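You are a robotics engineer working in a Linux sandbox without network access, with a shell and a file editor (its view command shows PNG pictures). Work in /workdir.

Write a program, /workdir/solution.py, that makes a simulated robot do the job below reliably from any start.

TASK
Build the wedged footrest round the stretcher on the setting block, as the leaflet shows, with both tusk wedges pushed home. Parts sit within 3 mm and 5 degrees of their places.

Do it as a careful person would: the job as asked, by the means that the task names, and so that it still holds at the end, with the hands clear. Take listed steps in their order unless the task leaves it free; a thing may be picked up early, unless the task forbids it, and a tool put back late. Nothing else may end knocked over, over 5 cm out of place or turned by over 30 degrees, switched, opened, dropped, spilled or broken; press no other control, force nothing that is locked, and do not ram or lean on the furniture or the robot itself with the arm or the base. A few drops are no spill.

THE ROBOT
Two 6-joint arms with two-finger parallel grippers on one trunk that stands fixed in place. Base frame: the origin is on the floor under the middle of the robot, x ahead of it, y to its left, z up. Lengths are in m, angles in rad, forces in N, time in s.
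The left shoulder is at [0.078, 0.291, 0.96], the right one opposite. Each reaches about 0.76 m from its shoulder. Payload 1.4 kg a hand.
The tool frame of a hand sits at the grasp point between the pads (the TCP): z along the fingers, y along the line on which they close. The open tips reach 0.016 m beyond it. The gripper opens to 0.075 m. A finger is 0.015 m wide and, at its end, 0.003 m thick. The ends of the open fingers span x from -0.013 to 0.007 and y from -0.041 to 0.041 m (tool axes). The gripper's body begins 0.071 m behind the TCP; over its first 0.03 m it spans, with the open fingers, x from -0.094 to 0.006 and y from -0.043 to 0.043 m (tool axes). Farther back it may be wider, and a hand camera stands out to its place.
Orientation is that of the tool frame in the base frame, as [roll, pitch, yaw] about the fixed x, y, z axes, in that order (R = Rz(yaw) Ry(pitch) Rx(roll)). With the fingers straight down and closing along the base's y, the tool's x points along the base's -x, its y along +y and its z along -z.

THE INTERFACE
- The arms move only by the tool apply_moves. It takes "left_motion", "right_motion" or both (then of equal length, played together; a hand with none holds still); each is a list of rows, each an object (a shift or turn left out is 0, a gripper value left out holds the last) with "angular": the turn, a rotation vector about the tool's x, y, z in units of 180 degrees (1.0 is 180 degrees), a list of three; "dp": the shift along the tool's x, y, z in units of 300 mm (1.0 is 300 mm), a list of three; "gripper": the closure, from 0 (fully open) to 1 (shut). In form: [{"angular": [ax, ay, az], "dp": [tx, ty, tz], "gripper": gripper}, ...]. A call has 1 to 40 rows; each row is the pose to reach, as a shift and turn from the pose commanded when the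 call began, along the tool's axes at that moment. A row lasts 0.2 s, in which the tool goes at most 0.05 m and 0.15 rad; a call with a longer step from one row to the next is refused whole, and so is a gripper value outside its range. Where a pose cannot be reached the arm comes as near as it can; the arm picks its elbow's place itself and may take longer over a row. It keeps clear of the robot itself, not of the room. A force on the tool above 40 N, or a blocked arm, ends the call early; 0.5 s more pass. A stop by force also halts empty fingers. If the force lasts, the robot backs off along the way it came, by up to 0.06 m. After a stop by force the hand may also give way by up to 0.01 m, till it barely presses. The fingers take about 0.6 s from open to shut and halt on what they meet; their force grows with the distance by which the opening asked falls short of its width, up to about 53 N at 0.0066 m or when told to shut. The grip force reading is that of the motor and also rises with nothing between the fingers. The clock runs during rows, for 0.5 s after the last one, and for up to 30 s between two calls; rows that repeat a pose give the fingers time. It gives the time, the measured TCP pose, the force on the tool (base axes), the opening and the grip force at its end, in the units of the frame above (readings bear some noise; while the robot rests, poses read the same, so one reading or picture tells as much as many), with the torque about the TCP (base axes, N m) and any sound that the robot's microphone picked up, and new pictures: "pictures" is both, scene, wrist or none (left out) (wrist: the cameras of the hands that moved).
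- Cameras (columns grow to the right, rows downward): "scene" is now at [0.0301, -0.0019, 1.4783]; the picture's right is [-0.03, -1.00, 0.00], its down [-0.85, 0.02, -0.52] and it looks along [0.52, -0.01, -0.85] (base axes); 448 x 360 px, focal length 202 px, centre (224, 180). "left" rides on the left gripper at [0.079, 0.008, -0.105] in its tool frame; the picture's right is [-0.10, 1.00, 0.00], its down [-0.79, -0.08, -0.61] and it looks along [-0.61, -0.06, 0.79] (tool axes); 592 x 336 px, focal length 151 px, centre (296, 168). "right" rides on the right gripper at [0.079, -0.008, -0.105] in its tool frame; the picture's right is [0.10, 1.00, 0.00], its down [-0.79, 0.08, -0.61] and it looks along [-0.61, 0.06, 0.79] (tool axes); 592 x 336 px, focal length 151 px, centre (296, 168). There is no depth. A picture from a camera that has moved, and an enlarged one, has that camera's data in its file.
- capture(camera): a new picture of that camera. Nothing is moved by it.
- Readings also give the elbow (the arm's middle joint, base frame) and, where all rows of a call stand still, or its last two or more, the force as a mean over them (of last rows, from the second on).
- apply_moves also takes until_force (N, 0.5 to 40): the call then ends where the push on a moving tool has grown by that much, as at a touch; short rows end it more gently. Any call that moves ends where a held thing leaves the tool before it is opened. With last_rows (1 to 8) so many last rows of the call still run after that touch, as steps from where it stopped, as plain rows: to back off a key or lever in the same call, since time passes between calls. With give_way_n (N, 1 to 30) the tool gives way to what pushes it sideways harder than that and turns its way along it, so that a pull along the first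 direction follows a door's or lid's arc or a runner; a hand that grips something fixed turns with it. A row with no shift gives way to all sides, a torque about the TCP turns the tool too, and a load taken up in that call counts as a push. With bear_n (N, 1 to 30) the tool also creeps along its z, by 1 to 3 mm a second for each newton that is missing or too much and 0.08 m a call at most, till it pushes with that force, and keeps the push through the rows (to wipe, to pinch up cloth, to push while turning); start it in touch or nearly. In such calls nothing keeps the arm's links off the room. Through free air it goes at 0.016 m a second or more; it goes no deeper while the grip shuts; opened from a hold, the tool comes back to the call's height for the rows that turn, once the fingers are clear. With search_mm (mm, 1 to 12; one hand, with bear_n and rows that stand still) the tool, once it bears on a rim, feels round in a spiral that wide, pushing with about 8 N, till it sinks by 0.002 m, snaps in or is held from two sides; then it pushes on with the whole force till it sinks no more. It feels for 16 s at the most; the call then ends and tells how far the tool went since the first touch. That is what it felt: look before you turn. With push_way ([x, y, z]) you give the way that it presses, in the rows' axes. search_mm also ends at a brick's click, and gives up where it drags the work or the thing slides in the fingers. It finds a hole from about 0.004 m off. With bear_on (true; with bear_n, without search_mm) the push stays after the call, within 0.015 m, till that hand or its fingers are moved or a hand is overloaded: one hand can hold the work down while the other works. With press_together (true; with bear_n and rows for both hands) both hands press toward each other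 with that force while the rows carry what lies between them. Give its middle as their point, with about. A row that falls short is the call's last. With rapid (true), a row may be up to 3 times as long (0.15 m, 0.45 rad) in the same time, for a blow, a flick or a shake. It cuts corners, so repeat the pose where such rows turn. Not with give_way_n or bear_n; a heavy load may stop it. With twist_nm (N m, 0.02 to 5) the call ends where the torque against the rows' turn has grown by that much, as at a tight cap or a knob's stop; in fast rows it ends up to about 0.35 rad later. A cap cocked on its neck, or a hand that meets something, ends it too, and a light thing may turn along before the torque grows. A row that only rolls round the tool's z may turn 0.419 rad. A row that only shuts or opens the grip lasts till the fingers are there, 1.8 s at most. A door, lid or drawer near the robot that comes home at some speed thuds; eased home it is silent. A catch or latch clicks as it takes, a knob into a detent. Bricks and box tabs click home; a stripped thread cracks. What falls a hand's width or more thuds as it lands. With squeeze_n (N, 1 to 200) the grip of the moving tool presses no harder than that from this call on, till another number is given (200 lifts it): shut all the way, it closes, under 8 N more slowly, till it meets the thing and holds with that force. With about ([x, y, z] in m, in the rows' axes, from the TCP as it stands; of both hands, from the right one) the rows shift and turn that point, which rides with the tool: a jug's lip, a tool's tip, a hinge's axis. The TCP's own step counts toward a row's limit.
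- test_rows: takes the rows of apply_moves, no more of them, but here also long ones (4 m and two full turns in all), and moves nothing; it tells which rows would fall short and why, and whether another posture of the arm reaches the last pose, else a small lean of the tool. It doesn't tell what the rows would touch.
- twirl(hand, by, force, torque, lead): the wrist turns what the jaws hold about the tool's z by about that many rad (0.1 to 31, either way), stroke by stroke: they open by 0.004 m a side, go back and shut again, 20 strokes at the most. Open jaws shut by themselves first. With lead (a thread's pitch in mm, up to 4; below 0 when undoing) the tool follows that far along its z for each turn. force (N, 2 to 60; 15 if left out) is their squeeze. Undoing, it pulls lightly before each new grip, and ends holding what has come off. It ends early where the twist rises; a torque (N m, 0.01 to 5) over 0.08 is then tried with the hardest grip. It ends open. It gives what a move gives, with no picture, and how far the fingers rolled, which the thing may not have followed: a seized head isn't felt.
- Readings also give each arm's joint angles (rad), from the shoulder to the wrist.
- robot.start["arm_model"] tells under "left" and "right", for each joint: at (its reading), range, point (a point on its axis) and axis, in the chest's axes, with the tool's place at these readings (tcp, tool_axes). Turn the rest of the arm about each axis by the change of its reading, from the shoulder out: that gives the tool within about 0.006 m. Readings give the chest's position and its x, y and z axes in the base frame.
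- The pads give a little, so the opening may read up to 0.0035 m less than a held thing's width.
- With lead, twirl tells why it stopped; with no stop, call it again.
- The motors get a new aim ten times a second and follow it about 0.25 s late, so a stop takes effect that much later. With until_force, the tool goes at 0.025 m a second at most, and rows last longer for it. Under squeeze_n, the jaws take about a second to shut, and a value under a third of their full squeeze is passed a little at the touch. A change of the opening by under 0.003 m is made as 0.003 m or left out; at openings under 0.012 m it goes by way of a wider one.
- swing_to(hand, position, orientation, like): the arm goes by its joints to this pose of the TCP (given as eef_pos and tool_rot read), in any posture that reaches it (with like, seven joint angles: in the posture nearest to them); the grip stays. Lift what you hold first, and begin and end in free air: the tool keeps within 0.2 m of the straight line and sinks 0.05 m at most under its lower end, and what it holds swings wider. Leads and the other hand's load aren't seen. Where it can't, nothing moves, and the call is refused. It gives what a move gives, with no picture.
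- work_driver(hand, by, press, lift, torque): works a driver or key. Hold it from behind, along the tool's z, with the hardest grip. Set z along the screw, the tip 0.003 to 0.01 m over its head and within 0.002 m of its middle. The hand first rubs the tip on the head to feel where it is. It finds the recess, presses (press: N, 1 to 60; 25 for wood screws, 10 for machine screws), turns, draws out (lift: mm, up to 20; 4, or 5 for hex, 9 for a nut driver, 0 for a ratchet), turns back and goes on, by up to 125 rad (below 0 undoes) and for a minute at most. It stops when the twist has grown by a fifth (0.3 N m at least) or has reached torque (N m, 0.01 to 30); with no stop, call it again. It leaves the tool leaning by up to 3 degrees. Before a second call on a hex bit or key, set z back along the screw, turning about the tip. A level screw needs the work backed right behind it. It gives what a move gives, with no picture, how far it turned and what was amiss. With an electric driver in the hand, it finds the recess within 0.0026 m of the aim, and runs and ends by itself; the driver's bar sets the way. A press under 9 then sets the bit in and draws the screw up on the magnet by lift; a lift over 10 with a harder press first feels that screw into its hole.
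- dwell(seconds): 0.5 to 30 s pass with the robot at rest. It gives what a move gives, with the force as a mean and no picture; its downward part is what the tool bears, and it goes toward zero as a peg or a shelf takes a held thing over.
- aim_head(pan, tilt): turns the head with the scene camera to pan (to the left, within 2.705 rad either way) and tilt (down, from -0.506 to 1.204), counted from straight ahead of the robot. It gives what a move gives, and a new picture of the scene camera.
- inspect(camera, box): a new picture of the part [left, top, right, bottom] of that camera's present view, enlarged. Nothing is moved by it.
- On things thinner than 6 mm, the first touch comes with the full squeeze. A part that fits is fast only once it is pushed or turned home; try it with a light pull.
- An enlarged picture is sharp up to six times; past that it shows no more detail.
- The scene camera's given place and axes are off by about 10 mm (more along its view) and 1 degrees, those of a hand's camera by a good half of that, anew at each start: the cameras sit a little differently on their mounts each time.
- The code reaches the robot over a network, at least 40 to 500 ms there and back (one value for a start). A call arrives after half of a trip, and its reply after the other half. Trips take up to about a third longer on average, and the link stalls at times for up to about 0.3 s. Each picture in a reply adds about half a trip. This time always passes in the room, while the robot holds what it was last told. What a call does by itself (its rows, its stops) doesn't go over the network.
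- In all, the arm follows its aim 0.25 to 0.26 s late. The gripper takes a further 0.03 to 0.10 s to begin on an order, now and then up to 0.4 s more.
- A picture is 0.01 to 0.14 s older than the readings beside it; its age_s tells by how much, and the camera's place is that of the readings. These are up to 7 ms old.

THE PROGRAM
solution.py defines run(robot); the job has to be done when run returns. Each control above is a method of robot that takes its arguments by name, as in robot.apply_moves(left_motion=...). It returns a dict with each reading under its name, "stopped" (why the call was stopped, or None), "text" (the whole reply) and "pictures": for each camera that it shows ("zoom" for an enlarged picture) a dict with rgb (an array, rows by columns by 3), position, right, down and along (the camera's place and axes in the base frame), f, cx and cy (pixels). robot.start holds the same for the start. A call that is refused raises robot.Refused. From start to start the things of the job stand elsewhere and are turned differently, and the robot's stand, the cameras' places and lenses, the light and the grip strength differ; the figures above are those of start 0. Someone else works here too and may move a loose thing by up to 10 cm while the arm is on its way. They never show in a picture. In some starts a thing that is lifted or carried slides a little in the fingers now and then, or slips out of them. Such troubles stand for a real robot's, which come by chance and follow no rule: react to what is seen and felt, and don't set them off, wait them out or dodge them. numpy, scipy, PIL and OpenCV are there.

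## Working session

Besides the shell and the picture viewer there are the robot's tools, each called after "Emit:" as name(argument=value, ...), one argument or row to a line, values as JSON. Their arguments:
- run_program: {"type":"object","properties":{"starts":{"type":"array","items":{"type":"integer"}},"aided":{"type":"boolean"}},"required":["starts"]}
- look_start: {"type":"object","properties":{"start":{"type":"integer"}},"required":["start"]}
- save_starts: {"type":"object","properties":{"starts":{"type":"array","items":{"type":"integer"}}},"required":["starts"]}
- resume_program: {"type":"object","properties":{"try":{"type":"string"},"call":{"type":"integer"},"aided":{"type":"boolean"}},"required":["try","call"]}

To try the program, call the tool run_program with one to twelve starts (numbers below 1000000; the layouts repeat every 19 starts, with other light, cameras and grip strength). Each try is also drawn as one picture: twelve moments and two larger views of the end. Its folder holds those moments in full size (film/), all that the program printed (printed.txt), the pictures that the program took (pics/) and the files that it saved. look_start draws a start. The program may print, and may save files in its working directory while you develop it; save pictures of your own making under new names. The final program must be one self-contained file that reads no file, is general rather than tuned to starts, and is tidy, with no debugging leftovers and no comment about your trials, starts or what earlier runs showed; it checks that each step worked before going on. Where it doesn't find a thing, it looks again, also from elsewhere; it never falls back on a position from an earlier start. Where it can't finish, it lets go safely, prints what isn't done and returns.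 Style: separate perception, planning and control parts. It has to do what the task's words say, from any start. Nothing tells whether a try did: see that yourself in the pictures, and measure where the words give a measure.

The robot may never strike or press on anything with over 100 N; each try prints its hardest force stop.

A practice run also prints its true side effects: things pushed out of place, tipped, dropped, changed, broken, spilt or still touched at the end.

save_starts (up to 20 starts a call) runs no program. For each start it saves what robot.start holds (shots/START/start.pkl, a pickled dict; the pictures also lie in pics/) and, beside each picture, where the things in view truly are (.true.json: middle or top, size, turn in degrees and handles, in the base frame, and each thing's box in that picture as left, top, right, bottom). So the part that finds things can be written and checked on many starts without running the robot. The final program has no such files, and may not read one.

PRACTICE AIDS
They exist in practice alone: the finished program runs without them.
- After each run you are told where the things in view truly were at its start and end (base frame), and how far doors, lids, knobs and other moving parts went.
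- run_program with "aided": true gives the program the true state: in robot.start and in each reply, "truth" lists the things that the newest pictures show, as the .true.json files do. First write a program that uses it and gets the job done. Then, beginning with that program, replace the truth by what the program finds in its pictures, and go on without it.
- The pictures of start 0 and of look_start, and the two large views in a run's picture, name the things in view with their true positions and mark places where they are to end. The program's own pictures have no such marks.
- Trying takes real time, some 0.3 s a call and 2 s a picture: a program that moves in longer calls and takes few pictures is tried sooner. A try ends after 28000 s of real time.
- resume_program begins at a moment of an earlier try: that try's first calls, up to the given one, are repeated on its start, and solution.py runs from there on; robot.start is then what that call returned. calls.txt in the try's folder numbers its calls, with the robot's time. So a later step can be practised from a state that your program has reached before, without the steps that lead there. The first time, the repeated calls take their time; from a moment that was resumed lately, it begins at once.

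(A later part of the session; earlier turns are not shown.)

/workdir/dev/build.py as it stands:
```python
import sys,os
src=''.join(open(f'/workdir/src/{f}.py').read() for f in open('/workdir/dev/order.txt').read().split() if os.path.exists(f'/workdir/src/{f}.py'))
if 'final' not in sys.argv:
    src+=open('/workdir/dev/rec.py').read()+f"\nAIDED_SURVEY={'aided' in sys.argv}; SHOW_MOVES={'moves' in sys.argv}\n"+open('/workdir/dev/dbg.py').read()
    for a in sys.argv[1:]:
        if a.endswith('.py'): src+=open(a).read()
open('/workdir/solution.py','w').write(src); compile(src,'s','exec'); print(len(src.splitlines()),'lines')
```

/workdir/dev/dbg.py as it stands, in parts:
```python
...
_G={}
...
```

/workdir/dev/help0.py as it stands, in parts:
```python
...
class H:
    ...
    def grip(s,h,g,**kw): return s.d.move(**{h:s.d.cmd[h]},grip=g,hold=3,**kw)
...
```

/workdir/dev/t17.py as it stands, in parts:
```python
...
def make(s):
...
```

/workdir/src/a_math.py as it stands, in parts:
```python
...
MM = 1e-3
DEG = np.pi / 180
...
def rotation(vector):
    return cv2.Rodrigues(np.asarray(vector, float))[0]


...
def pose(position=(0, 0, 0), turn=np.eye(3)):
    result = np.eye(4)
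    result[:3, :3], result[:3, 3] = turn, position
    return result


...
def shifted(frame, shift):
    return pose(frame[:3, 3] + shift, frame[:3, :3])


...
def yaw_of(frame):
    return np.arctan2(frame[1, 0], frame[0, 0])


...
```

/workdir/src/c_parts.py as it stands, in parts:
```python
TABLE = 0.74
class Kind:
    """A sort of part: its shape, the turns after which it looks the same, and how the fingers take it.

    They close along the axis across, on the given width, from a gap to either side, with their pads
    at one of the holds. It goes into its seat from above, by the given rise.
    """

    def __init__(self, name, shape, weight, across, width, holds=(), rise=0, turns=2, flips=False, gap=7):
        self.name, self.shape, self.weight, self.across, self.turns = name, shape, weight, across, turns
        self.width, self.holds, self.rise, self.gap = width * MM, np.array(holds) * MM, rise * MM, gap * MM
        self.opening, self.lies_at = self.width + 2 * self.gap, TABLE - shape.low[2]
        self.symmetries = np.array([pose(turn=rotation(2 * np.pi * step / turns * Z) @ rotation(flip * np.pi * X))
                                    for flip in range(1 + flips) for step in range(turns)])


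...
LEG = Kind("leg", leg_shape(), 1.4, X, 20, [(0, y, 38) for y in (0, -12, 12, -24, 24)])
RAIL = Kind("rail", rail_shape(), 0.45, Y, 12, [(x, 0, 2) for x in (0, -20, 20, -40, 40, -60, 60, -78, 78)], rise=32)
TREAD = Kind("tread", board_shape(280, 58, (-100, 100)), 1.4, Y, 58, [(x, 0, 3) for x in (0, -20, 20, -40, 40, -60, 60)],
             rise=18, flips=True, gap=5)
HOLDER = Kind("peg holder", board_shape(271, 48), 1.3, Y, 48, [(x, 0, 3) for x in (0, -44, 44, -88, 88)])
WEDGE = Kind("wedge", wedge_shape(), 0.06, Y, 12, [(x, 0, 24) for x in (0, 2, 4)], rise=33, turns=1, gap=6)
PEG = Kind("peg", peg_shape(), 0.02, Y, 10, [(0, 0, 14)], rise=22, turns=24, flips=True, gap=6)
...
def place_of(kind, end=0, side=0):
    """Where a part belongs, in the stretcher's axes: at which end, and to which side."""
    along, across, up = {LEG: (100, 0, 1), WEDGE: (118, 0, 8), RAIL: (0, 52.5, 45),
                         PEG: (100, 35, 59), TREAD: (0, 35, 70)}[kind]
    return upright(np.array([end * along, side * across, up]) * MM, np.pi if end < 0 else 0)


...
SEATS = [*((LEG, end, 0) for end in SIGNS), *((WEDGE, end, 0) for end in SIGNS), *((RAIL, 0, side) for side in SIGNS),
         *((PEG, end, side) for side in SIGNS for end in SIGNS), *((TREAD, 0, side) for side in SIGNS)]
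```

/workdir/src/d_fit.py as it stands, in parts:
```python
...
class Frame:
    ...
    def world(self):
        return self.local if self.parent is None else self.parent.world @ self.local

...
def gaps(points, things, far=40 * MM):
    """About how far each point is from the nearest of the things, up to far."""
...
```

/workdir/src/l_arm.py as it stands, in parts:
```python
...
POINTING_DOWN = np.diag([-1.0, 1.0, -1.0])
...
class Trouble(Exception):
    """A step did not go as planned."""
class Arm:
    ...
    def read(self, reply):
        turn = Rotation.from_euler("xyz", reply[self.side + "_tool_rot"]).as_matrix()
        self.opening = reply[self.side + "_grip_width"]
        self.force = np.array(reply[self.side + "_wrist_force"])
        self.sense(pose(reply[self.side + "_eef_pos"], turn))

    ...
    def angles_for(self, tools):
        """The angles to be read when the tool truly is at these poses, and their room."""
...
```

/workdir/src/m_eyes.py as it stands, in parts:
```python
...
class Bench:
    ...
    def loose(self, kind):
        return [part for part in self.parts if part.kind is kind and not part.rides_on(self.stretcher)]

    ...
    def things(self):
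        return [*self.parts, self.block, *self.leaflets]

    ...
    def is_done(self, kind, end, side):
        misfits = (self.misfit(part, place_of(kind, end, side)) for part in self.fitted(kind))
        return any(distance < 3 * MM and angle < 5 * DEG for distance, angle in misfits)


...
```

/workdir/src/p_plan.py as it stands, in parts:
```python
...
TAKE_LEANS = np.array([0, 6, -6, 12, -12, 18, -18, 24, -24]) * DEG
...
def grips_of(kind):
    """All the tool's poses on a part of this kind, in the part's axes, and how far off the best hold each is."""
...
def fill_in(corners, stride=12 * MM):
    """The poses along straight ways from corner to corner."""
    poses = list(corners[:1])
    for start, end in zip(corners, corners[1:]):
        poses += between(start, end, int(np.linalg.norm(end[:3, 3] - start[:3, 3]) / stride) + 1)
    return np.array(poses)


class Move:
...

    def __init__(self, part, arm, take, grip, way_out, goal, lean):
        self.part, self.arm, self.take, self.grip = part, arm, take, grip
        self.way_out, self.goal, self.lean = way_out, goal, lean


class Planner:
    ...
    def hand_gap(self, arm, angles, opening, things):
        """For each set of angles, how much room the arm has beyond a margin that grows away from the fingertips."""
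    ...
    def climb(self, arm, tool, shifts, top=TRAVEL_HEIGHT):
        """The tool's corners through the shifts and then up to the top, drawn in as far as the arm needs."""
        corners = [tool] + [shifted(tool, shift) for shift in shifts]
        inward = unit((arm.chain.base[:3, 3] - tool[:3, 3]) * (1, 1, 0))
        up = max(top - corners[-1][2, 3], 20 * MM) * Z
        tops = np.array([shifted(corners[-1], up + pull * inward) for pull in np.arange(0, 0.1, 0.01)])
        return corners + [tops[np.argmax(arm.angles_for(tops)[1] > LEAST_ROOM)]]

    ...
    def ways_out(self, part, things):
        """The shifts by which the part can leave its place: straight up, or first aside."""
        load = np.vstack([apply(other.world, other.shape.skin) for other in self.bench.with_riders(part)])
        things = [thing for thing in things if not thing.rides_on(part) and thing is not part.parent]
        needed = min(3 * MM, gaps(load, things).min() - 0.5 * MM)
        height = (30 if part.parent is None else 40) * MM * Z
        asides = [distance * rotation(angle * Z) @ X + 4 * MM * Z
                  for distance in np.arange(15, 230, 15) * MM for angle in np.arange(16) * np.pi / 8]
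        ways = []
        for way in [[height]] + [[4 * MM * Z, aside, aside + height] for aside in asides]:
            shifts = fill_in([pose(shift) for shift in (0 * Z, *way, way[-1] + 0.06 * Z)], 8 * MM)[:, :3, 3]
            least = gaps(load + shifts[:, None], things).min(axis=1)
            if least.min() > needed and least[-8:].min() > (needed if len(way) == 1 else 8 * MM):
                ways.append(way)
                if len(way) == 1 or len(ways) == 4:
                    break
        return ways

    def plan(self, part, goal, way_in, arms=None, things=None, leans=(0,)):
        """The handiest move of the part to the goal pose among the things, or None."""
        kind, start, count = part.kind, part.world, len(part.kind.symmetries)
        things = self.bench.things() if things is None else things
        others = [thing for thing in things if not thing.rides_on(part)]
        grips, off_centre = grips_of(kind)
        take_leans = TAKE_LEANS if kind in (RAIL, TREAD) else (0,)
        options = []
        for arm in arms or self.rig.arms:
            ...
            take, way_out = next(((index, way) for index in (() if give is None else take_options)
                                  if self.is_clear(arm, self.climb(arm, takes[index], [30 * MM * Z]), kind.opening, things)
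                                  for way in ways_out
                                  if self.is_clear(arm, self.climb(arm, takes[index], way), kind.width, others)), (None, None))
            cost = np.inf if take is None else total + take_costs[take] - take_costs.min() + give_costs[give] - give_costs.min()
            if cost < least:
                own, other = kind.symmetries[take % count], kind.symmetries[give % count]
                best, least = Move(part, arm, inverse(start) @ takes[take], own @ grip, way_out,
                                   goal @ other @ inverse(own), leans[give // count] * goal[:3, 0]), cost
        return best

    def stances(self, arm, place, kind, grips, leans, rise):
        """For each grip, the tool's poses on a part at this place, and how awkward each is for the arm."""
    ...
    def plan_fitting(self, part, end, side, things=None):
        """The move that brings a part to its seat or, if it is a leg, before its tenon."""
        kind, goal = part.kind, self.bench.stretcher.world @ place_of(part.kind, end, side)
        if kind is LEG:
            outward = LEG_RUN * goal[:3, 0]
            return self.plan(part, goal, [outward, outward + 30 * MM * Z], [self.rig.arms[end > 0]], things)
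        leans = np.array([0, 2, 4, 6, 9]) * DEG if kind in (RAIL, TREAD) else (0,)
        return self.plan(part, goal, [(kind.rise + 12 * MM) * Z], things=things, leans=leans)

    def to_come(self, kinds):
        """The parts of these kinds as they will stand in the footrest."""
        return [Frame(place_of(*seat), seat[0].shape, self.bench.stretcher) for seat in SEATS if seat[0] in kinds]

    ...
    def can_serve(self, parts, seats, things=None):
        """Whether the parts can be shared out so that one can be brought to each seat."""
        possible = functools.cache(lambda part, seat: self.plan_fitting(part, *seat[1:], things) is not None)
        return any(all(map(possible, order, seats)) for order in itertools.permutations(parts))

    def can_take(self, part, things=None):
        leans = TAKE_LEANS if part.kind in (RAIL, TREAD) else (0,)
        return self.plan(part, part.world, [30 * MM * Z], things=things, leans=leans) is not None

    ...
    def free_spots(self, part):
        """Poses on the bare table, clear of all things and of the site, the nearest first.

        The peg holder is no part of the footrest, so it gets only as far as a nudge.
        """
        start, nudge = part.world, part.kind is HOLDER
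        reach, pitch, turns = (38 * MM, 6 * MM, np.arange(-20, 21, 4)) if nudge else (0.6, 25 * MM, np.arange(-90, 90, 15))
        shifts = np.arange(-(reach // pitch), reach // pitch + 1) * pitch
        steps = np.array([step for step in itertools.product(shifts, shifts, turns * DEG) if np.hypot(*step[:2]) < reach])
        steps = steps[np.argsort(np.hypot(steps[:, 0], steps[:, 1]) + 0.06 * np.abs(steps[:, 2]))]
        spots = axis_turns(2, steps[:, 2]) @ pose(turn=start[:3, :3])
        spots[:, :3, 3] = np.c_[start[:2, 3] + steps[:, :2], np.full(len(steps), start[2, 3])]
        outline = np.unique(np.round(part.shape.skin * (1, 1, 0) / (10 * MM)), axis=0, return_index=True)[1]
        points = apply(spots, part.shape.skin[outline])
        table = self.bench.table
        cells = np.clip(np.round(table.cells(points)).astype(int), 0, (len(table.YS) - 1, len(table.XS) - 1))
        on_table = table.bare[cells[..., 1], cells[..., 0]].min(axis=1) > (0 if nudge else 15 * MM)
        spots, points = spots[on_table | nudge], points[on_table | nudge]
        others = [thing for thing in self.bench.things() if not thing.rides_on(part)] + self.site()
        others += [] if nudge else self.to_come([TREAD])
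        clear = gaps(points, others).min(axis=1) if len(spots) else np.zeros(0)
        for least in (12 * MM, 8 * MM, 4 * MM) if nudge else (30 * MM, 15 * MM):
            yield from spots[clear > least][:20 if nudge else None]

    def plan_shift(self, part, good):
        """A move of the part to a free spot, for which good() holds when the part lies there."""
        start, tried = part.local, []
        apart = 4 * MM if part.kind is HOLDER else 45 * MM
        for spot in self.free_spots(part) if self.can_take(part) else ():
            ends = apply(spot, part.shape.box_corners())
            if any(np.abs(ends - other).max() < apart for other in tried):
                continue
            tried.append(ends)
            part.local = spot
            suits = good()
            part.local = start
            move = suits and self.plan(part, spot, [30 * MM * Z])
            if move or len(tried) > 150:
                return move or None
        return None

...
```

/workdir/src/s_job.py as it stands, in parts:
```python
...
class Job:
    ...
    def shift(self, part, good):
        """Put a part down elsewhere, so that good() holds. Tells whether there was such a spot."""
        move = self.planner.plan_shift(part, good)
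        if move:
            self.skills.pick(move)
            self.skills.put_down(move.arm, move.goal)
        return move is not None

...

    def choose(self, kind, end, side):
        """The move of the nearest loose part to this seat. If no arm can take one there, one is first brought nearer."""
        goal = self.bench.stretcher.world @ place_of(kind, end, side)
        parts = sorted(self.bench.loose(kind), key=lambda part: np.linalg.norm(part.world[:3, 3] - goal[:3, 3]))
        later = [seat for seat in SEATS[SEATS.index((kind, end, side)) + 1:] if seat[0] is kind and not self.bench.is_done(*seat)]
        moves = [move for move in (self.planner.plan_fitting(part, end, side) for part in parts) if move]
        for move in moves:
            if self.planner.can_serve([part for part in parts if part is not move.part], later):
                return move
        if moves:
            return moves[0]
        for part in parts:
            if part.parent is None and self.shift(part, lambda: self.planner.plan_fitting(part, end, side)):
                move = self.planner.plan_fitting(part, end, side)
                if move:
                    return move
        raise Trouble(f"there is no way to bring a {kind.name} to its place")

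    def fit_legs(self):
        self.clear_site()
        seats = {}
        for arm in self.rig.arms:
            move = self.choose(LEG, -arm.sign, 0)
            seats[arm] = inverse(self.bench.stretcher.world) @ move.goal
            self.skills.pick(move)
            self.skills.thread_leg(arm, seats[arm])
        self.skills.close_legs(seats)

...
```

```bash
cd /workdir && cat > dev/t24.py <<'E'
exec(open('/workdir/dev/t17.py').read().split("if __name__")[0])
_G['quiet']=True
def table(J,kind,place,opening,things,leans=(0,),label=''):
    P=J.planner; grips,off=grips_of(kind)
    for arm in J.rig.arms:
        tools,c=P.stances(arm,place,kind,grips,leans,0.03); ok=np.argwhere(np.isfinite(c))
        if not len(ok): continue
        T=tools[ok[:,0],ok[:,1]]; g=P.hand_gap(arm,arm.angles_for(T)[0],opening,things); best={}
        for (i,j),t,gg in zip(ok,T,g):
            k=(round(yaw_of(t@pose(turn=POINTING_DOWN))/DEG/45)*45,round(np.arctan2(-t[2,0],-t[2,2])/DEG/10)*10); best[k]=max(best.get(k,-99),round(gg*1e3,1))
        print(label,arm.side,' '.join(f'{k[0]}/{k[1]}:{v}' for k,v in sorted(best.items())))
if __name__=='__main__':
    J=make(16); b=J.bench; print(np.round(J.rig.arms[0].chain.ranges/DEG).tolist())
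    for l,e in zip(b.loose(LEG),(-1,1)): l.local=b.stretcher.world@place_of(LEG,e)
    for e in (1,-1): table(J,WEDGE,b.stretcher.world@place_of(WEDGE,e),0.018,b.things(),label=f'give {e}')
    for w in b.loose(WEDGE): table(J,WEDGE,w.world,WEDGE.opening,b.things(),label=f'take {np.round(w.world[:2,3]*1e3)}')
    J=make(3); r=J.bench.loose(RAIL)[1]; 
    for l in TAKE_LEANS: table(J,RAIL,r.world,RAIL.opening,J.bench.things(),(l,),f'rail {l/DEG:.0f}')
    J=make(7); r=J.bench.loose(TREAD)[1]; table(J,TREAD,r.world,TREAD.opening,J.bench.things(),label='tread'); print([np.round(w[-1]*1e3) for w in J.planner.ways_out(r,J.bench.things())])
E
python3 dev/t24.py | sed 's/array//g'
```

```text
[[-173.0, 148.0], [-88.0, 118.0], [-12.0, 161.0], [-74.0, 102.0], [-88.0, 88.0], [-118.0, 118.0]]
give 1 left -90/50:-11.1 -90/60:-13.4 -90/70:-24.1
give 1 right -90/-70:1.2 -90/-60:0.9 -90/-50:0.8 -90/-40:1.1 -90/-30:1.6 -90/-20:2.4 -90/-10:3.5 -90/0:1.6 -90/10:-2.7 -90/20:-5.3 -90/30:-8.8 90/-40:-11.7 90/-30:-11.4 90/-20:-11.6 90/-10:-11.7 90/0:-11.1 90/10:-11.1 90/20:-9.3 90/30:-5.2 90/40:-0.9 90/50:1.1 90/60:1.1
give -1 left -90/0:-11.1 -90/10:-11.1 -90/20:-9.3 -90/30:-5.2 -90/40:-0.9 -90/50:1.1 -90/60:1.1 -90/70:1.4
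give -1 right 90/10:-2.7 90/20:-5.3 90/30:-8.8 90/40:-10.2 90/50:-11.1 90/60:-12.9 90/70:-23.0
take [322.  99.] left -90/-30:-1.6 -90/-20:-1.2 -90/-10:0.3 -90/0:4.8 -90/10:4.7 -90/20:4.7 -90/30:4.7 -90/40:4.7 -90/50:4.7 -90/60:4.7 -90/70:-12.8 90/-60:-11.4 90/-50:4.7 90/-40:4.7
take [322.  99.] right 90/0:4.8 90/10:4.7 90/20:4.7 90/30:4.7 90/40:4.7 90/50:0.1 90/60:-2.8 90/70:-15.0
take [ 341. -123.] left -90/10:4.7 -90/20:4.7 -90/30:4.7 -90/40:4.7 -90/50:4.7 -90/60:-4.4 -90/70:-14.2
take [ 341. -123.] right -90/-70:-13.2 -90/-60:-12.7 -90/-50:-12.4 -90/-40:-11.4 -90/-30:-11.8 -90/-20:-6.4 -90/-10:-6.2 -90/0:-1.0 90/-40:-2.7 90/-30:-1.5 90/-20:-1.2 90/-10:2.9 90/0:4.8 90/10:4.7 90/20:4.7 90/30:4.7 90/40:4.7 90/50:-4.5 90/60:-10.4 90/70:-12.7
rail 0 left -90/60:-19.8 -90/70:-46.4
rail 6 left -90/60:-19.6 -45/70:-46.1
rail -6 left -90/50:-19.0 -90/60:-19.3 -90/70:-46.5
rail 12 left -45/70:-47.7
rail -12 left -90/40:-12.9 -90/50:-16.2 -90/60:-19.2 -90/70:-45.9
rail -12 right -90/-40:-17.1 -90/-30:-12.9 -90/-20:-6.2 -90/-10:-1.8 -90/0:-1.3 -90/10:-3.7 -90/20:-8.0 -90/30:-12.2 -90/40:-15.6 -90/50:-13.0 90/-30:-29.6 90/-20:-18.7 90/-10:-12.8 90/0:-8.7 90/10:-4.8 90/20:-7.1 90/30:-8.0 90/40:-7.0 135/50:-12.2 135/60:-20.0
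rail 18 left -45/70:-48.7
rail -18 left -135/70:-44.8 -90/40:-14.1 -90/50:-15.1 -90/60:-18.8
rail -18 right -90/-30:-11.0 -90/-20:-9.9 -90/-10:-6.2 -90/0:-6.9 -90/10:-9.3 -90/20:-12.6 -90/30:-14.0 -90/40:-14.8 -90/50:-15.2 -90/60:-23.7 -45/-50:-28.4 -45/-40:-12.5 90/-40:-30.8 90/-30:-21.3 90/-20:-16.0 90/-10:-12.9 90/0:-11.9 90/10:-9.2 90/20:-11.0 90/30:-10.7 135/40:-8.9 135/50:-8.7 135/60:-19.5 135/70:-45.6
rail 24 left -45/70:-49.1
rail -24 left -135/60:-18.2 -135/70:-43.0 -90/30:-15.8 -90/40:-12.3 -90/50:-15.4
rail -24 right -135/60:-29.4 -90/-20:-13.1 -90/-10:-13.2 -90/0:-12.0 -90/10:-12.5 -90/20:-13.0 -90/30:-14.2 -90/40:-15.6 -90/50:-17.6 -45/-60:-49.2 -45/-50:-31.8 -45/-40:-13.5 -45/-30:-12.5 90/-50:-31.8 90/-40:-26.7 90/-30:-15.7 90/-20:-15.3 90/-10:-13.0 90/0:-13.0 90/10:-12.8 90/20:-13.3 135/30:-12.2 135/40:-12.3 135/50:-12.8 135/60:-18.8 135/70:-43.8
tread left 0/-10:-12.3 0/0:-8.4 0/10:-0.5 0/20:1.2 0/30:0.9 0/40:-2.7 0/50:-4.5 0/60:-24.8 0/70:-52.1
tread right 0/30:-11.2 0/40:-8.3 0/50:-4.5 0/60:-25.6 0/70:-53.0
[([150.,   0.,  34.]), ([152.,  63.,  34.]), ([166.,  69.,  34.]), ([180.,  75.,  34.])]
```

```bash
cd /workdir && python3 - <<'E'
p='src/p_plan.py'; s=open(p).read()
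a=s.index("        asides = [distance"); b=s.index("    def plan(self, part")
s=s[:a]+'''
        def is_free(way, room_above):
            shifts = fill_in([pose(shift) for shift in (0 * Z, *way, way[-1] + 0.06 * Z)], 8 * MM)[:, :3, 3]
            least = gaps(load + shifts[:, None], things).min(axis=1)
            return least.min() > needed and least[-8:].min() > room_above

        if is_free([height], needed):
            return [[height]]
        ways = []
        for angle in np.arange(16) * np.pi / 8:
            asides = (distance * rotation(angle * Z) @ part.world[:3, 0] + 4 * MM * Z for distance in np.arange(15, 240, 15) * MM)
            ways += itertools.islice((way for way in ([4 * MM * Z, aside, aside + height] for aside in asides)
                                      if is_free(way, 8 * MM)), 1)
        return sorted(ways, key=lambda way: np.linalg.norm(way[-1]))

'''+s[b:]
s=s.replace("yield from spots[clear > least][:20 if nudge else None]","yield from spots[clear > least]").replace("apart = 4 * MM if","apart = 12 * MM if")
s=s.replace("    def __init__(self, part, arm, take, grip, way_out, goal, lean):\n        self.part, self.arm, self.take, self.grip = part, arm, take, grip\n        self.way_out, self.goal, self.lean = way_out, goal, lean\n",
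"""    def __init__(self, part, arm, take, grip, way_out, goal, lean, cost):
        self.part, self.arm, self.take, self.grip = part, arm, take, grip
        self.way_out, self.goal, self.lean, self.cost = way_out, goal, lean, cost

    def is_awkward(self):
        return np.linalg.norm(self.lean) > 7 * DEG or abs(self.grip[0, 3]) > 90 * MM
""").replace("leans[give // count] * goal[:3, 0]), cost","leans[give // count] * goal[:3, 0], cost), cost")
open(p,'w').write(s)
p='src/c_parts.py'; s=open(p).read(); s=s.replace("-60, 60, -78, 78)]","-60, 60, -78, 78, -118, 118)]"); open(p,'w').write(s)
p='src/s_job.py'; s=open(p).read()
a=s.index("    def choose(self"); b=s.index("    def fit_legs")
s=s[:a]+'''    def choose(self, kind, end, side):
        """The handiest move of a loose part to this seat. If there is none that is handy, a part is first laid better."""
        planner, parts = self.planner, self.bench.loose(kind)
        later = [seat for seat in SEATS[SEATS.index((kind, end, side)) + 1:] if seat[0] is kind and not self.bench.is_done(*seat)]
        moves = sorted(filter(None, (planner.plan_fitting(part, end, side) for part in parts)), key=lambda move: move.cost)
        handy = [move for move in moves if not move.is_awkward()]
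        if handy:
            return next((move for move in handy
                         if planner.can_serve([part for part in parts if part is not move.part], later)), handy[0])
        for part in parts:
            if self.shift(part.parent or part, lambda: planner.is_handy(part, end, side)):
                moves = list(filter(None, [planner.plan_fitting(part, end, side)]))
                break
        if not moves:
            raise Trouble(f"there is no way to bring a {kind.name} to its place")
        return moves[0]

'''+s[b:]
open(p,'w').write(s)
p='src/p_plan.py'; s=open(p).read()
s=s.replace("    def to_come(self","""    def is_handy(self, part, end, side):
        move = self.plan_fitting(part, end, side)
        return move is not None and not move.is_awkward()

    def to_come(self""")
open(p,'w').write(s)
E
python3 dev/build.py; (timeout 400 python3 -u dev/t17.py 9 7 3 0 2 6 4 8 1 > /tmp/a.txt 2>&1 & timeout 400 python3 -u dev/t17.py 16 12 14 17 10 13 18 > /tmp/b.txt 2>&1; wait; cat /tmp/a.txt /tmp/b.txt)
```

```text
1917 lines
   SHIFT peg holder left lean 0 [ 0.  0. 30.] [  0.   0. -12.]
layout 9 lL20 lR10 wR-0 there is no way to bring a wedge to its place 24s 25s
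layout 7 the tread can't be got out of the way 24s 5s
   SHIFT rail right lean 18 [ 0.  0. 30.] [   0. -300.  -60.]
layout 3 lL50 lR20 wR-0 there is no way to bring a wedge to its place 26s 28s
layout 0 lL20 lR30 wR-20 wL-10 rR50/L6 rR30 pR30 pL30 pR20 pL30 tL50/L4 tL40 1s 2s
   SHIFT peg holder right lean 0 [ 0.  0. 30.] [ -6.   0. -12.]
layout 2 lL10 lR10 wR50 wL-0 rR40 rR20 pR10 pL-0 pL10 pL30 tL10 tL10 1s 4s
   SHIFT peg holder left lean 0 [ 0.  0. 30.] [ -6. -18.  20.]
layout 6 lL10 lR10 wR50 wL-20 rR20 rR10 pR10 pL10 pR-0 pL10 tL30 tL20 3s 5s
   SHIFT peg holder left lean 0 [ 0.  0. 30.] [0. 0. 4.]
layout 4 lL10 lR30 wR50 wL-0 rL50 rR40 pR30 pL20 pR20 pL10 tL40 tL20 1s 3s
layout 8 lL10 lR10 wR50 wL-0 rR40 rR20/T12 pR20 pL20 pR10 pL10 tL40 tL30 1s 2s
layout 1 lL10 lR10 wR50 wL-0 rR40 rR20 pR20 pL10 pR10 pL10 tL20 tL10 1s 3s
   SHIFT rail right lean 6 [-117.  -25.   34.] [ 125. -100.    0.]
   SHIFT peg holder left lean 0 [ 0.  0. 30.] [0. 0. 8.]
layout 16 lL20 lR10 wR50 there is no way to bring a wedge to its place 39s 43s
layout 12 lL40 lR20 wR50 wL-20 rR50/L6 rL40 pR30 pL30 pR20 pL20 tL50/L4 tL40 3s 5s
layout 14 lL30 lR20 wR50 wL-10 rR50/L6 rR40 pR30 pL40 pR20 pL30 tR50/L2 tL40 5s 9s
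layout 17 lL20 lR40 wR50 wL-0 rL50/L6/T18 rR50 pL40 pL30 pL30 pL10 tL50/L2 tL30 1s 2s
   SHIFT peg holder left lean 0 [ 0.  0. 30.] [-6.  0. 20.]
layout 10 lL10 lR10 wR50 wL-0 rR40 rR10 pR20 pL20 pR10 pL-0 tL30 tL20 1s 3s
   SHIFT peg holder left lean 0 [ 0.  0. 30.] [  0.   0. -12.]
layout 13 lL10 lR20 wR50 wL-0 rR50 rR30 pR30 pL20 pR20 pL20 tL40 tL20 1s 3s
layout 18 lL10 lR10 wR-0 wL-0 rR20 rR10 pR-0 pL10 pL20 pL10 tL20 tL10 1s 4s
```

```bash
cd /workdir && python3 - <<'E'
p='src/p_plan.py'; s=open(p).read()
s=s.replace("""        return self.plan(part, goal, [(kind.rise + 12 * MM) * Z], things=things, leans=leans)""","""        move = self.plan(part, shifted(goal, kind.drop * Z), [(kind.rise - kind.drop + 12 * MM) * Z], things=things, leans=leans)
        if move:
            move.goal = shifted(move.goal, -kind.drop * Z)
        return move""")
open(p,'w').write(s)
p='src/c_parts.py'; s=open(p).read()
s=s.replace("rise=0, turns=2, flips=False, gap=7):","rise=0, drop=0, turns=2, flips=False, gap=7):").replace("        self.opening, self.lies_at = self.width + 2 * self.gap, TABLE - shape.low[2]\n","        self.drop, self.opening, self.lies_at = drop * MM, self.width + 2 * self.gap, TABLE - shape.low[2]\n")
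s=s.replace("rise=33, turns=1","rise=33, drop=17, turns=1").replace("It goes into its seat from above, by the given rise.","It goes into its seat from above, by the given rise, and is let go a drop over it.")
open(p,'w').write(s)
E
python3 dev/build.py; cat > /tmp/d.py <<'E'
exec(open('/workdir/dev/t24.py').read().split("if __name__")[0])
J=make(7); r=J.bench.loose(TREAD)[1]; P=J.planner; W=P.ways_out(r,J.bench.things()); print([np.round(w[-1]*1e3) for w in W]); print(P.can_take(r))
arm=J.rig.arms[0]; grips,off=grips_of(TREAD); tools,c=P.stances(arm,r.world,TREAD,grips,(0,),0.03); ok=np.argwhere(np.isfinite(c)); others=[t for t in J.bench.things() if t is not r]
for i,j in ok:
    t=tools[i,j]
    if P.hand_gap(arm,arm.angles_for(t[None])[0],TREAD.opening,J.bench.things())[0]>0:
        o=[]
        for w in [[30*MM*Z]]+W:
            a,room=arm.angles_for(fill_in(P.climb(arm,t,w))); o.append((round(room.min(),2),round(P.hand_gap(arm,a,TREAD.width,others).min()*1e3,1)))
        print(np.round(t[:3,3]*1e3),np.round(t[:3,2],2),str(o).replace('np.float64',''))
E
(timeout 400 python3 -u dev/t17.py 9 3 0 2 6 4 8 1 > /tmp/a.txt 2>&1 & timeout 400 python3 -u dev/t17.py 16 12 14 17 10 13 18 > /tmp/b.txt 2>&1; wait; cat /tmp/a.txt /tmp/b.txt | cut -c1-100); python3 /tmp/d.py | sed 's/array//g'
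```

```text
1920 lines
   SHIFT peg holder left lean 0 [ 0.  0. 30.] [-6.  0. -8.]
layout 9 lL20 lR10 wR-30 wR10 rR20 rR10 pR10 pL30 pR10 pR10 tL40 tL30 1s 3s
   SHIFT rail right lean 18 [ 0.  0. 30.] [   0. -300.  -60.]
layout 3 lL50 lR20 wR10 there is no way to bring a wedge to its place 26s 28s
layout 0 lL20 lR30 wR-20 wL-10 rR50/L6 rR30 pR30 pL30 pR20 pL30 tL50/L4 tL40 1s 2s
   SHIFT peg holder right lean 0 [ 0.  0. 30.] [ -6.   0. -12.]
layout 2 lL10 lR10 wL10 wL-20 rR40 rR20 pR10 pL-0 pL10 pL30 tL10 tL10 1s 4s
   SHIFT peg holder left lean 0 [ 0.  0. 30.] [ -6. -18.  20.]
layout 6 lL10 lR10 wR40 wL-20 rR20 rR10 pR10 pL10 pR-0 pL10 tL30 tL20 3s 5s
   SHIFT peg holder left lean 0 [ 0.  0. 30.] [0. 0. 4.]
layout 4 lL10 lR30 wR40 wL10 rL50 rR40 pR30 pL20 pR20 pL10 tL40 tL20 1s 2s
layout 8 lL10 lR10 wR40 wL10 rR40 rR20/T12 pR20 pL20 pR10 pL10 tL40 tL30 1s 2s
layout 1 lL10 lR10 wR40 wL10 rR40 rR20 pR20 pL10 pR10 pL10 tL20 tL10 1s 3s
   SHIFT rail right lean 6 [-117.  -25.   34.] [ 125. -100.    0.]
   SHIFT peg holder left lean 0 [ 0.  0. 30.] [0. 0. 8.]
layout 16 lL20 lR10 wR40 wR10 rR20 rR10 pR10 pL30 pR-0 pL30 tR40 tL30 11s 13s
layout 12 lL40 lR20 wR40 wL-20 rR50/L6 rL40 pR30 pL30 pR20 pL20 tL50/L4 tL40 2s 5s
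layout 14 lL30 lR20 wR40 wL-10 rR50/L6 rR40 pR30 pL40 pR20 pL30 tR50/L2 tL40 5s 8s
layout 17 lL20 lR40 wR50 wL10 rL50/L6/T18 rR50 pL40 pL30 pL30 pL10 tL50/L2 tL30 1s 2s
   SHIFT peg holder left lean 0 [ 0.  0. 30.] [-6.  0. 20.]
layout 10 lL10 lR10 wR40 wL-0 rR40 rR10 pR20 pL20 pR10 pL-0 tL30 tL20 1s 3s
   SHIFT peg holder left lean 0 [ 0.  0. 30.] [  0.   0. -12.]
layout 13 lL10 lR20 wR40 wL10 rR50 rR30 pR30 pL20 pR20 pL20 tL40 tL20 1s 3s
layout 18 lL10 lR10 wR40 wL-0 rR20 rR10 pR-0 pL10 pL20 pL10 tL20 tL10 1s 4sTraceback (most recent call last):
  File "/tmp/d.py", line 1, in <module>
    exec(open('/workdir/dev/t24.py').read().split("if __name__")[0])
    ~~~~^^^^^^^^^^^^^^^^^^^^^^^^^^^^^^^^^^^^^^^^^^^^^^^^^^^^^^^^^^^^
  File "<string>", line 1
    exec(open('/workdir/dev/t17.py').read().split("
                                                  ^
SyntaxError: unterminated string literal (detected at line 1)
```

```bash
cd /workdir; wc -l src/*.py dev/*.py; cat src/a_math.py src/b_shape.py
```

```text
    97 src/a_math.py
    90 src/b_shape.py
    23 src/c_hand.py
    97 src/c_parts.py
    37 src/c_parts0.py
   306 src/d_fit.py
   150 src/e_survey.py
    89 src/k_kin.py
   224 src/l_arm.py
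   173 src/m_eyes.py
   268 src/p_plan.py
   207 src/r_skill.py
   123 src/s_job.py
     5 dev/aid.py
    56 dev/base0.py
     7 dev/build.py
    53 dev/dbg.py
    32 dev/e1.py
    71 dev/e2.py
    78 dev/e3.py
    63 dev/e4.py
    63 dev/e5.py
    12 dev/grid.py
    22 dev/help0.py
    27 dev/kin0.py
     7 dev/lib.py
    18 dev/rec.py
    10 dev/rect.py
    48 dev/shp.py
    18 dev/t1.py
    34 dev/t10.py
    25 dev/t11.py
    13 dev/t12.py
     6 dev/t13.py
     7 dev/t14.py
     7 dev/t15.py
    13 dev/t16.py
    44 dev/t17.py
     3 dev/t18.py
    17 dev/t19.py
    20 dev/t2.py
     5 dev/t20.py
    16 dev/t21.py
    13 dev/t22.py
    12 dev/t23.py
    19 dev/t24.py
    17 dev/t3.py
    55 dev/t4.py
    50 dev/t5.py
    21 dev/t6.py
    19 dev/t7.py
     7 dev/t8.py
    45 dev/t9.py
    67 dev/vt.py
    10 dev/x1.py
     9 dev/x2.py
  3028 total
"""Builds the wedged footrest round the stretcher on the setting block.

The file has four parts: geometry, perception (shapes fitted to picture edges), control (the
soft arms) and planning (grasps, ways and the steps of the leaflet).
"""
import functools
import itertools

import cv2
import numpy as np
from scipy.spatial import ConvexHull
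from scipy.spatial.transform import Rotation

# ======================================================================================
# Geometry
# ======================================================================================

MM = 1e-3
DEG = np.pi / 180
X, Y, Z = np.eye(3)


def rotation(vector):
    return cv2.Rodrigues(np.asarray(vector, float))[0]


def rotation_vector(matrix):
    skew = np.array([matrix[2, 1] - matrix[1, 2], matrix[0, 2] - matrix[2, 0], matrix[1, 0] - matrix[0, 1]]) / 2
    sine, cosine = np.linalg.norm(skew), (np.trace(matrix) - 1) / 2
    if cosine > -0.9:
        return skew * (np.arctan2(sine, cosine) / sine if sine > 1e-12 else 1.0)
    return cv2.Rodrigues(np.array(matrix))[0].ravel()


def pose(position=(0, 0, 0), turn=np.eye(3)):
    result = np.eye(4)
    result[:3, :3], result[:3, 3] = turn, position
    return result


def inverse(frame):
    return pose(-frame[:3, :3].T @ frame[:3, 3], frame[:3, :3].T)


def apply(frame, points):
    """The points as seen from outside the frame, or from outside each of an array of frames."""
    if frame.ndim == 2:
        return np.asarray(points, float) @ frame[:3, :3].T + frame[:3, 3]
    return points @ np.swapaxes(frame[..., :3, :3], -1, -2) + frame[..., None, :3, 3]


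def shifted(frame, shift):
    return pose(frame[:3, 3] + shift, frame[:3, :3])


def stepped(frame, step):
    """The frame shifted by step[:3] and turned about its own origin by step[3:], in outer axes."""
    return pose(frame[:3, 3] + step[:3], rotation(step[3:]) @ frame[:3, :3])


def difference(frame, start):
    """The step that leads from start to frame."""
    return np.r_[frame[:3, 3] - start[:3, 3], rotation_vector(frame[:3, :3] @ start[:3, :3].T)]


def turned_about(frame, point, vector):
    turn = rotation(vector)
    return pose(point + turn @ (frame[:3, 3] - point), turn @ frame[:3, :3])


def between(start, end, count):
    """Poses on the straight way from start to end, the start left out."""
    step = difference(end, start)
    return [stepped(start, step * share) for share in np.arange(1, count + 1) / count]


def upright(position, yaw):
    return pose(position, rotation(yaw * Z))


def unit(vector):
    vector = np.asarray(vector, float)
    return vector / np.maximum(np.linalg.norm(vector, axis=-1, keepdims=True), 1e-12)


def squared(matrix):
    """The rotation nearest to a matrix of rounded numbers."""
    left, _, right = np.linalg.svd(matrix)
    return left @ right


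def yaw_of(frame):
    return np.arctan2(frame[1, 0], frame[0, 0])


def wrapped(angle, period=2 * np.pi):
    return (angle + period / 2) % period - period / 2


# ======================================================================================
# Perception: the shapes of things
# ======================================================================================

CREASE, OUTLINE_ONLY, RIM = 0, 1, 2


class Shape:
    """Points along a thing's edges with the two faces that meet there, and convex solids that fill it.

    Measures are given in mm and kept in m.
    """

    SPACING = 0.7 * MM

    def __init__(self, grain=8):
        self.samples = np.zeros((0, 13))
        self.solids = []
        self.skin = np.zeros((0, 3))
        self.grain = grain * MM

    def add_edge(self, start, end, normal, other_normal, kind=CREASE):
        start, end = np.asarray(start, float) * MM, np.asarray(end, float) * MM
        count = max(1, round(np.linalg.norm(end - start) / self.SPACING))
        points = start + np.outer((np.arange(count) + 0.5) / count, end - start)
        common = np.r_[unit(end - start), unit(normal), unit(other_normal), kind]
        self.samples = np.vstack([self.samples, np.hstack([points, np.tile(common, (count, 1))])])

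    def add_solid(self, corners):
        corners = np.asarray(corners, float) * MM
        hull = ConvexHull(corners)
        self.solids.append(np.unique(hull.equations.round(7), axis=0))
        points = [corners[hull.vertices]]
        for triangle in corners[hull.simplices]:
            count = int(2 * np.ptp(triangle, axis=0).max() / self.grain) + 1
            shares = np.array([(a, b, count - a - b) for a in range(count + 1) for b in range(count + 1 - a)])
            points.append(shares @ triangle / count)
        points = np.vstack(points)
        spaced = np.unique(np.round(points / self.grain), axis=0, return_index=True)[1]
        self.skin = np.vstack([self.skin, points[np.union1d(spaced, np.arange(len(hull.vertices)))]])
        self.low, self.high = self.skin.min(axis=0), self.skin.max(axis=0)
        return self

    def add_box(self, xs, ys, zs):
        return self.add_solid(list(itertools.product(xs, ys, zs)))

    def add_plate(self, outline, axes, half, hole=False, faces=(1, -1)):
        """The edges of a counter-clockwise outline in axes[0] and axes[1], drawn out along axes[2]."""
        first, second, across = axes
        points = np.array(outline) @ [first, second]
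        ends = np.roll(points, -1, axis=0)
        walls = unit(np.cross(ends - points, np.cross(first, second))) * (-1 if hole else 1)
        for index, (start, end, wall) in enumerate(zip(points, ends, walls)):
            for side in faces:
                lift = side * half * across
                self.add_edge(start + lift, end + lift, side * across, wall, RIM if hole else CREASE)
            before = walls[index - 1]
            if not hole and before @ wall < 0.9 and before @ (end - start) < 0:
                self.add_edge(start - half * across, start + half * across, before, wall)

    def add_convex(self, corners, smooth=0.9):
        """A convex piece; where its faces meet at a flat angle the edge shows only as an outline."""
        corners = np.asarray(corners, float)
        hull = ConvexHull(corners)
        for face, (triangle, neighbours) in enumerate(zip(hull.simplices, hull.neighbors)):
            for corner, neighbour in enumerate(neighbours):
                normal, other = hull.equations[face, :3], hull.equations[neighbour, :3]
                if neighbour > face and normal @ other < 0.99999:
                    start, end = corners[np.delete(triangle, corner)]
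                    self.add_edge(start, end, normal, other, OUTLINE_ONLY if normal @ other > smooth else CREASE)
        return self.add_solid(corners)

    def box_corners(self):
        return np.array(list(itertools.product(*zip(self.low, self.high))))


def circle(centre, radius, count=24):
    angles = np.arange(count) * 2 * np.pi / count
    return np.array(centre) + radius * np.c_[np.cos(angles), np.sin(angles)]


def rectangle(xs, ys):
    return [(min(xs), min(ys)), (max(xs), min(ys)), (max(xs), max(ys)), (min(xs), max(ys))]


def mirrored(half):
    """A whole outline from its right half, given from the bottom upward."""
    return half + [(-u, v) for u, v in reversed(half) if u != 0]
```

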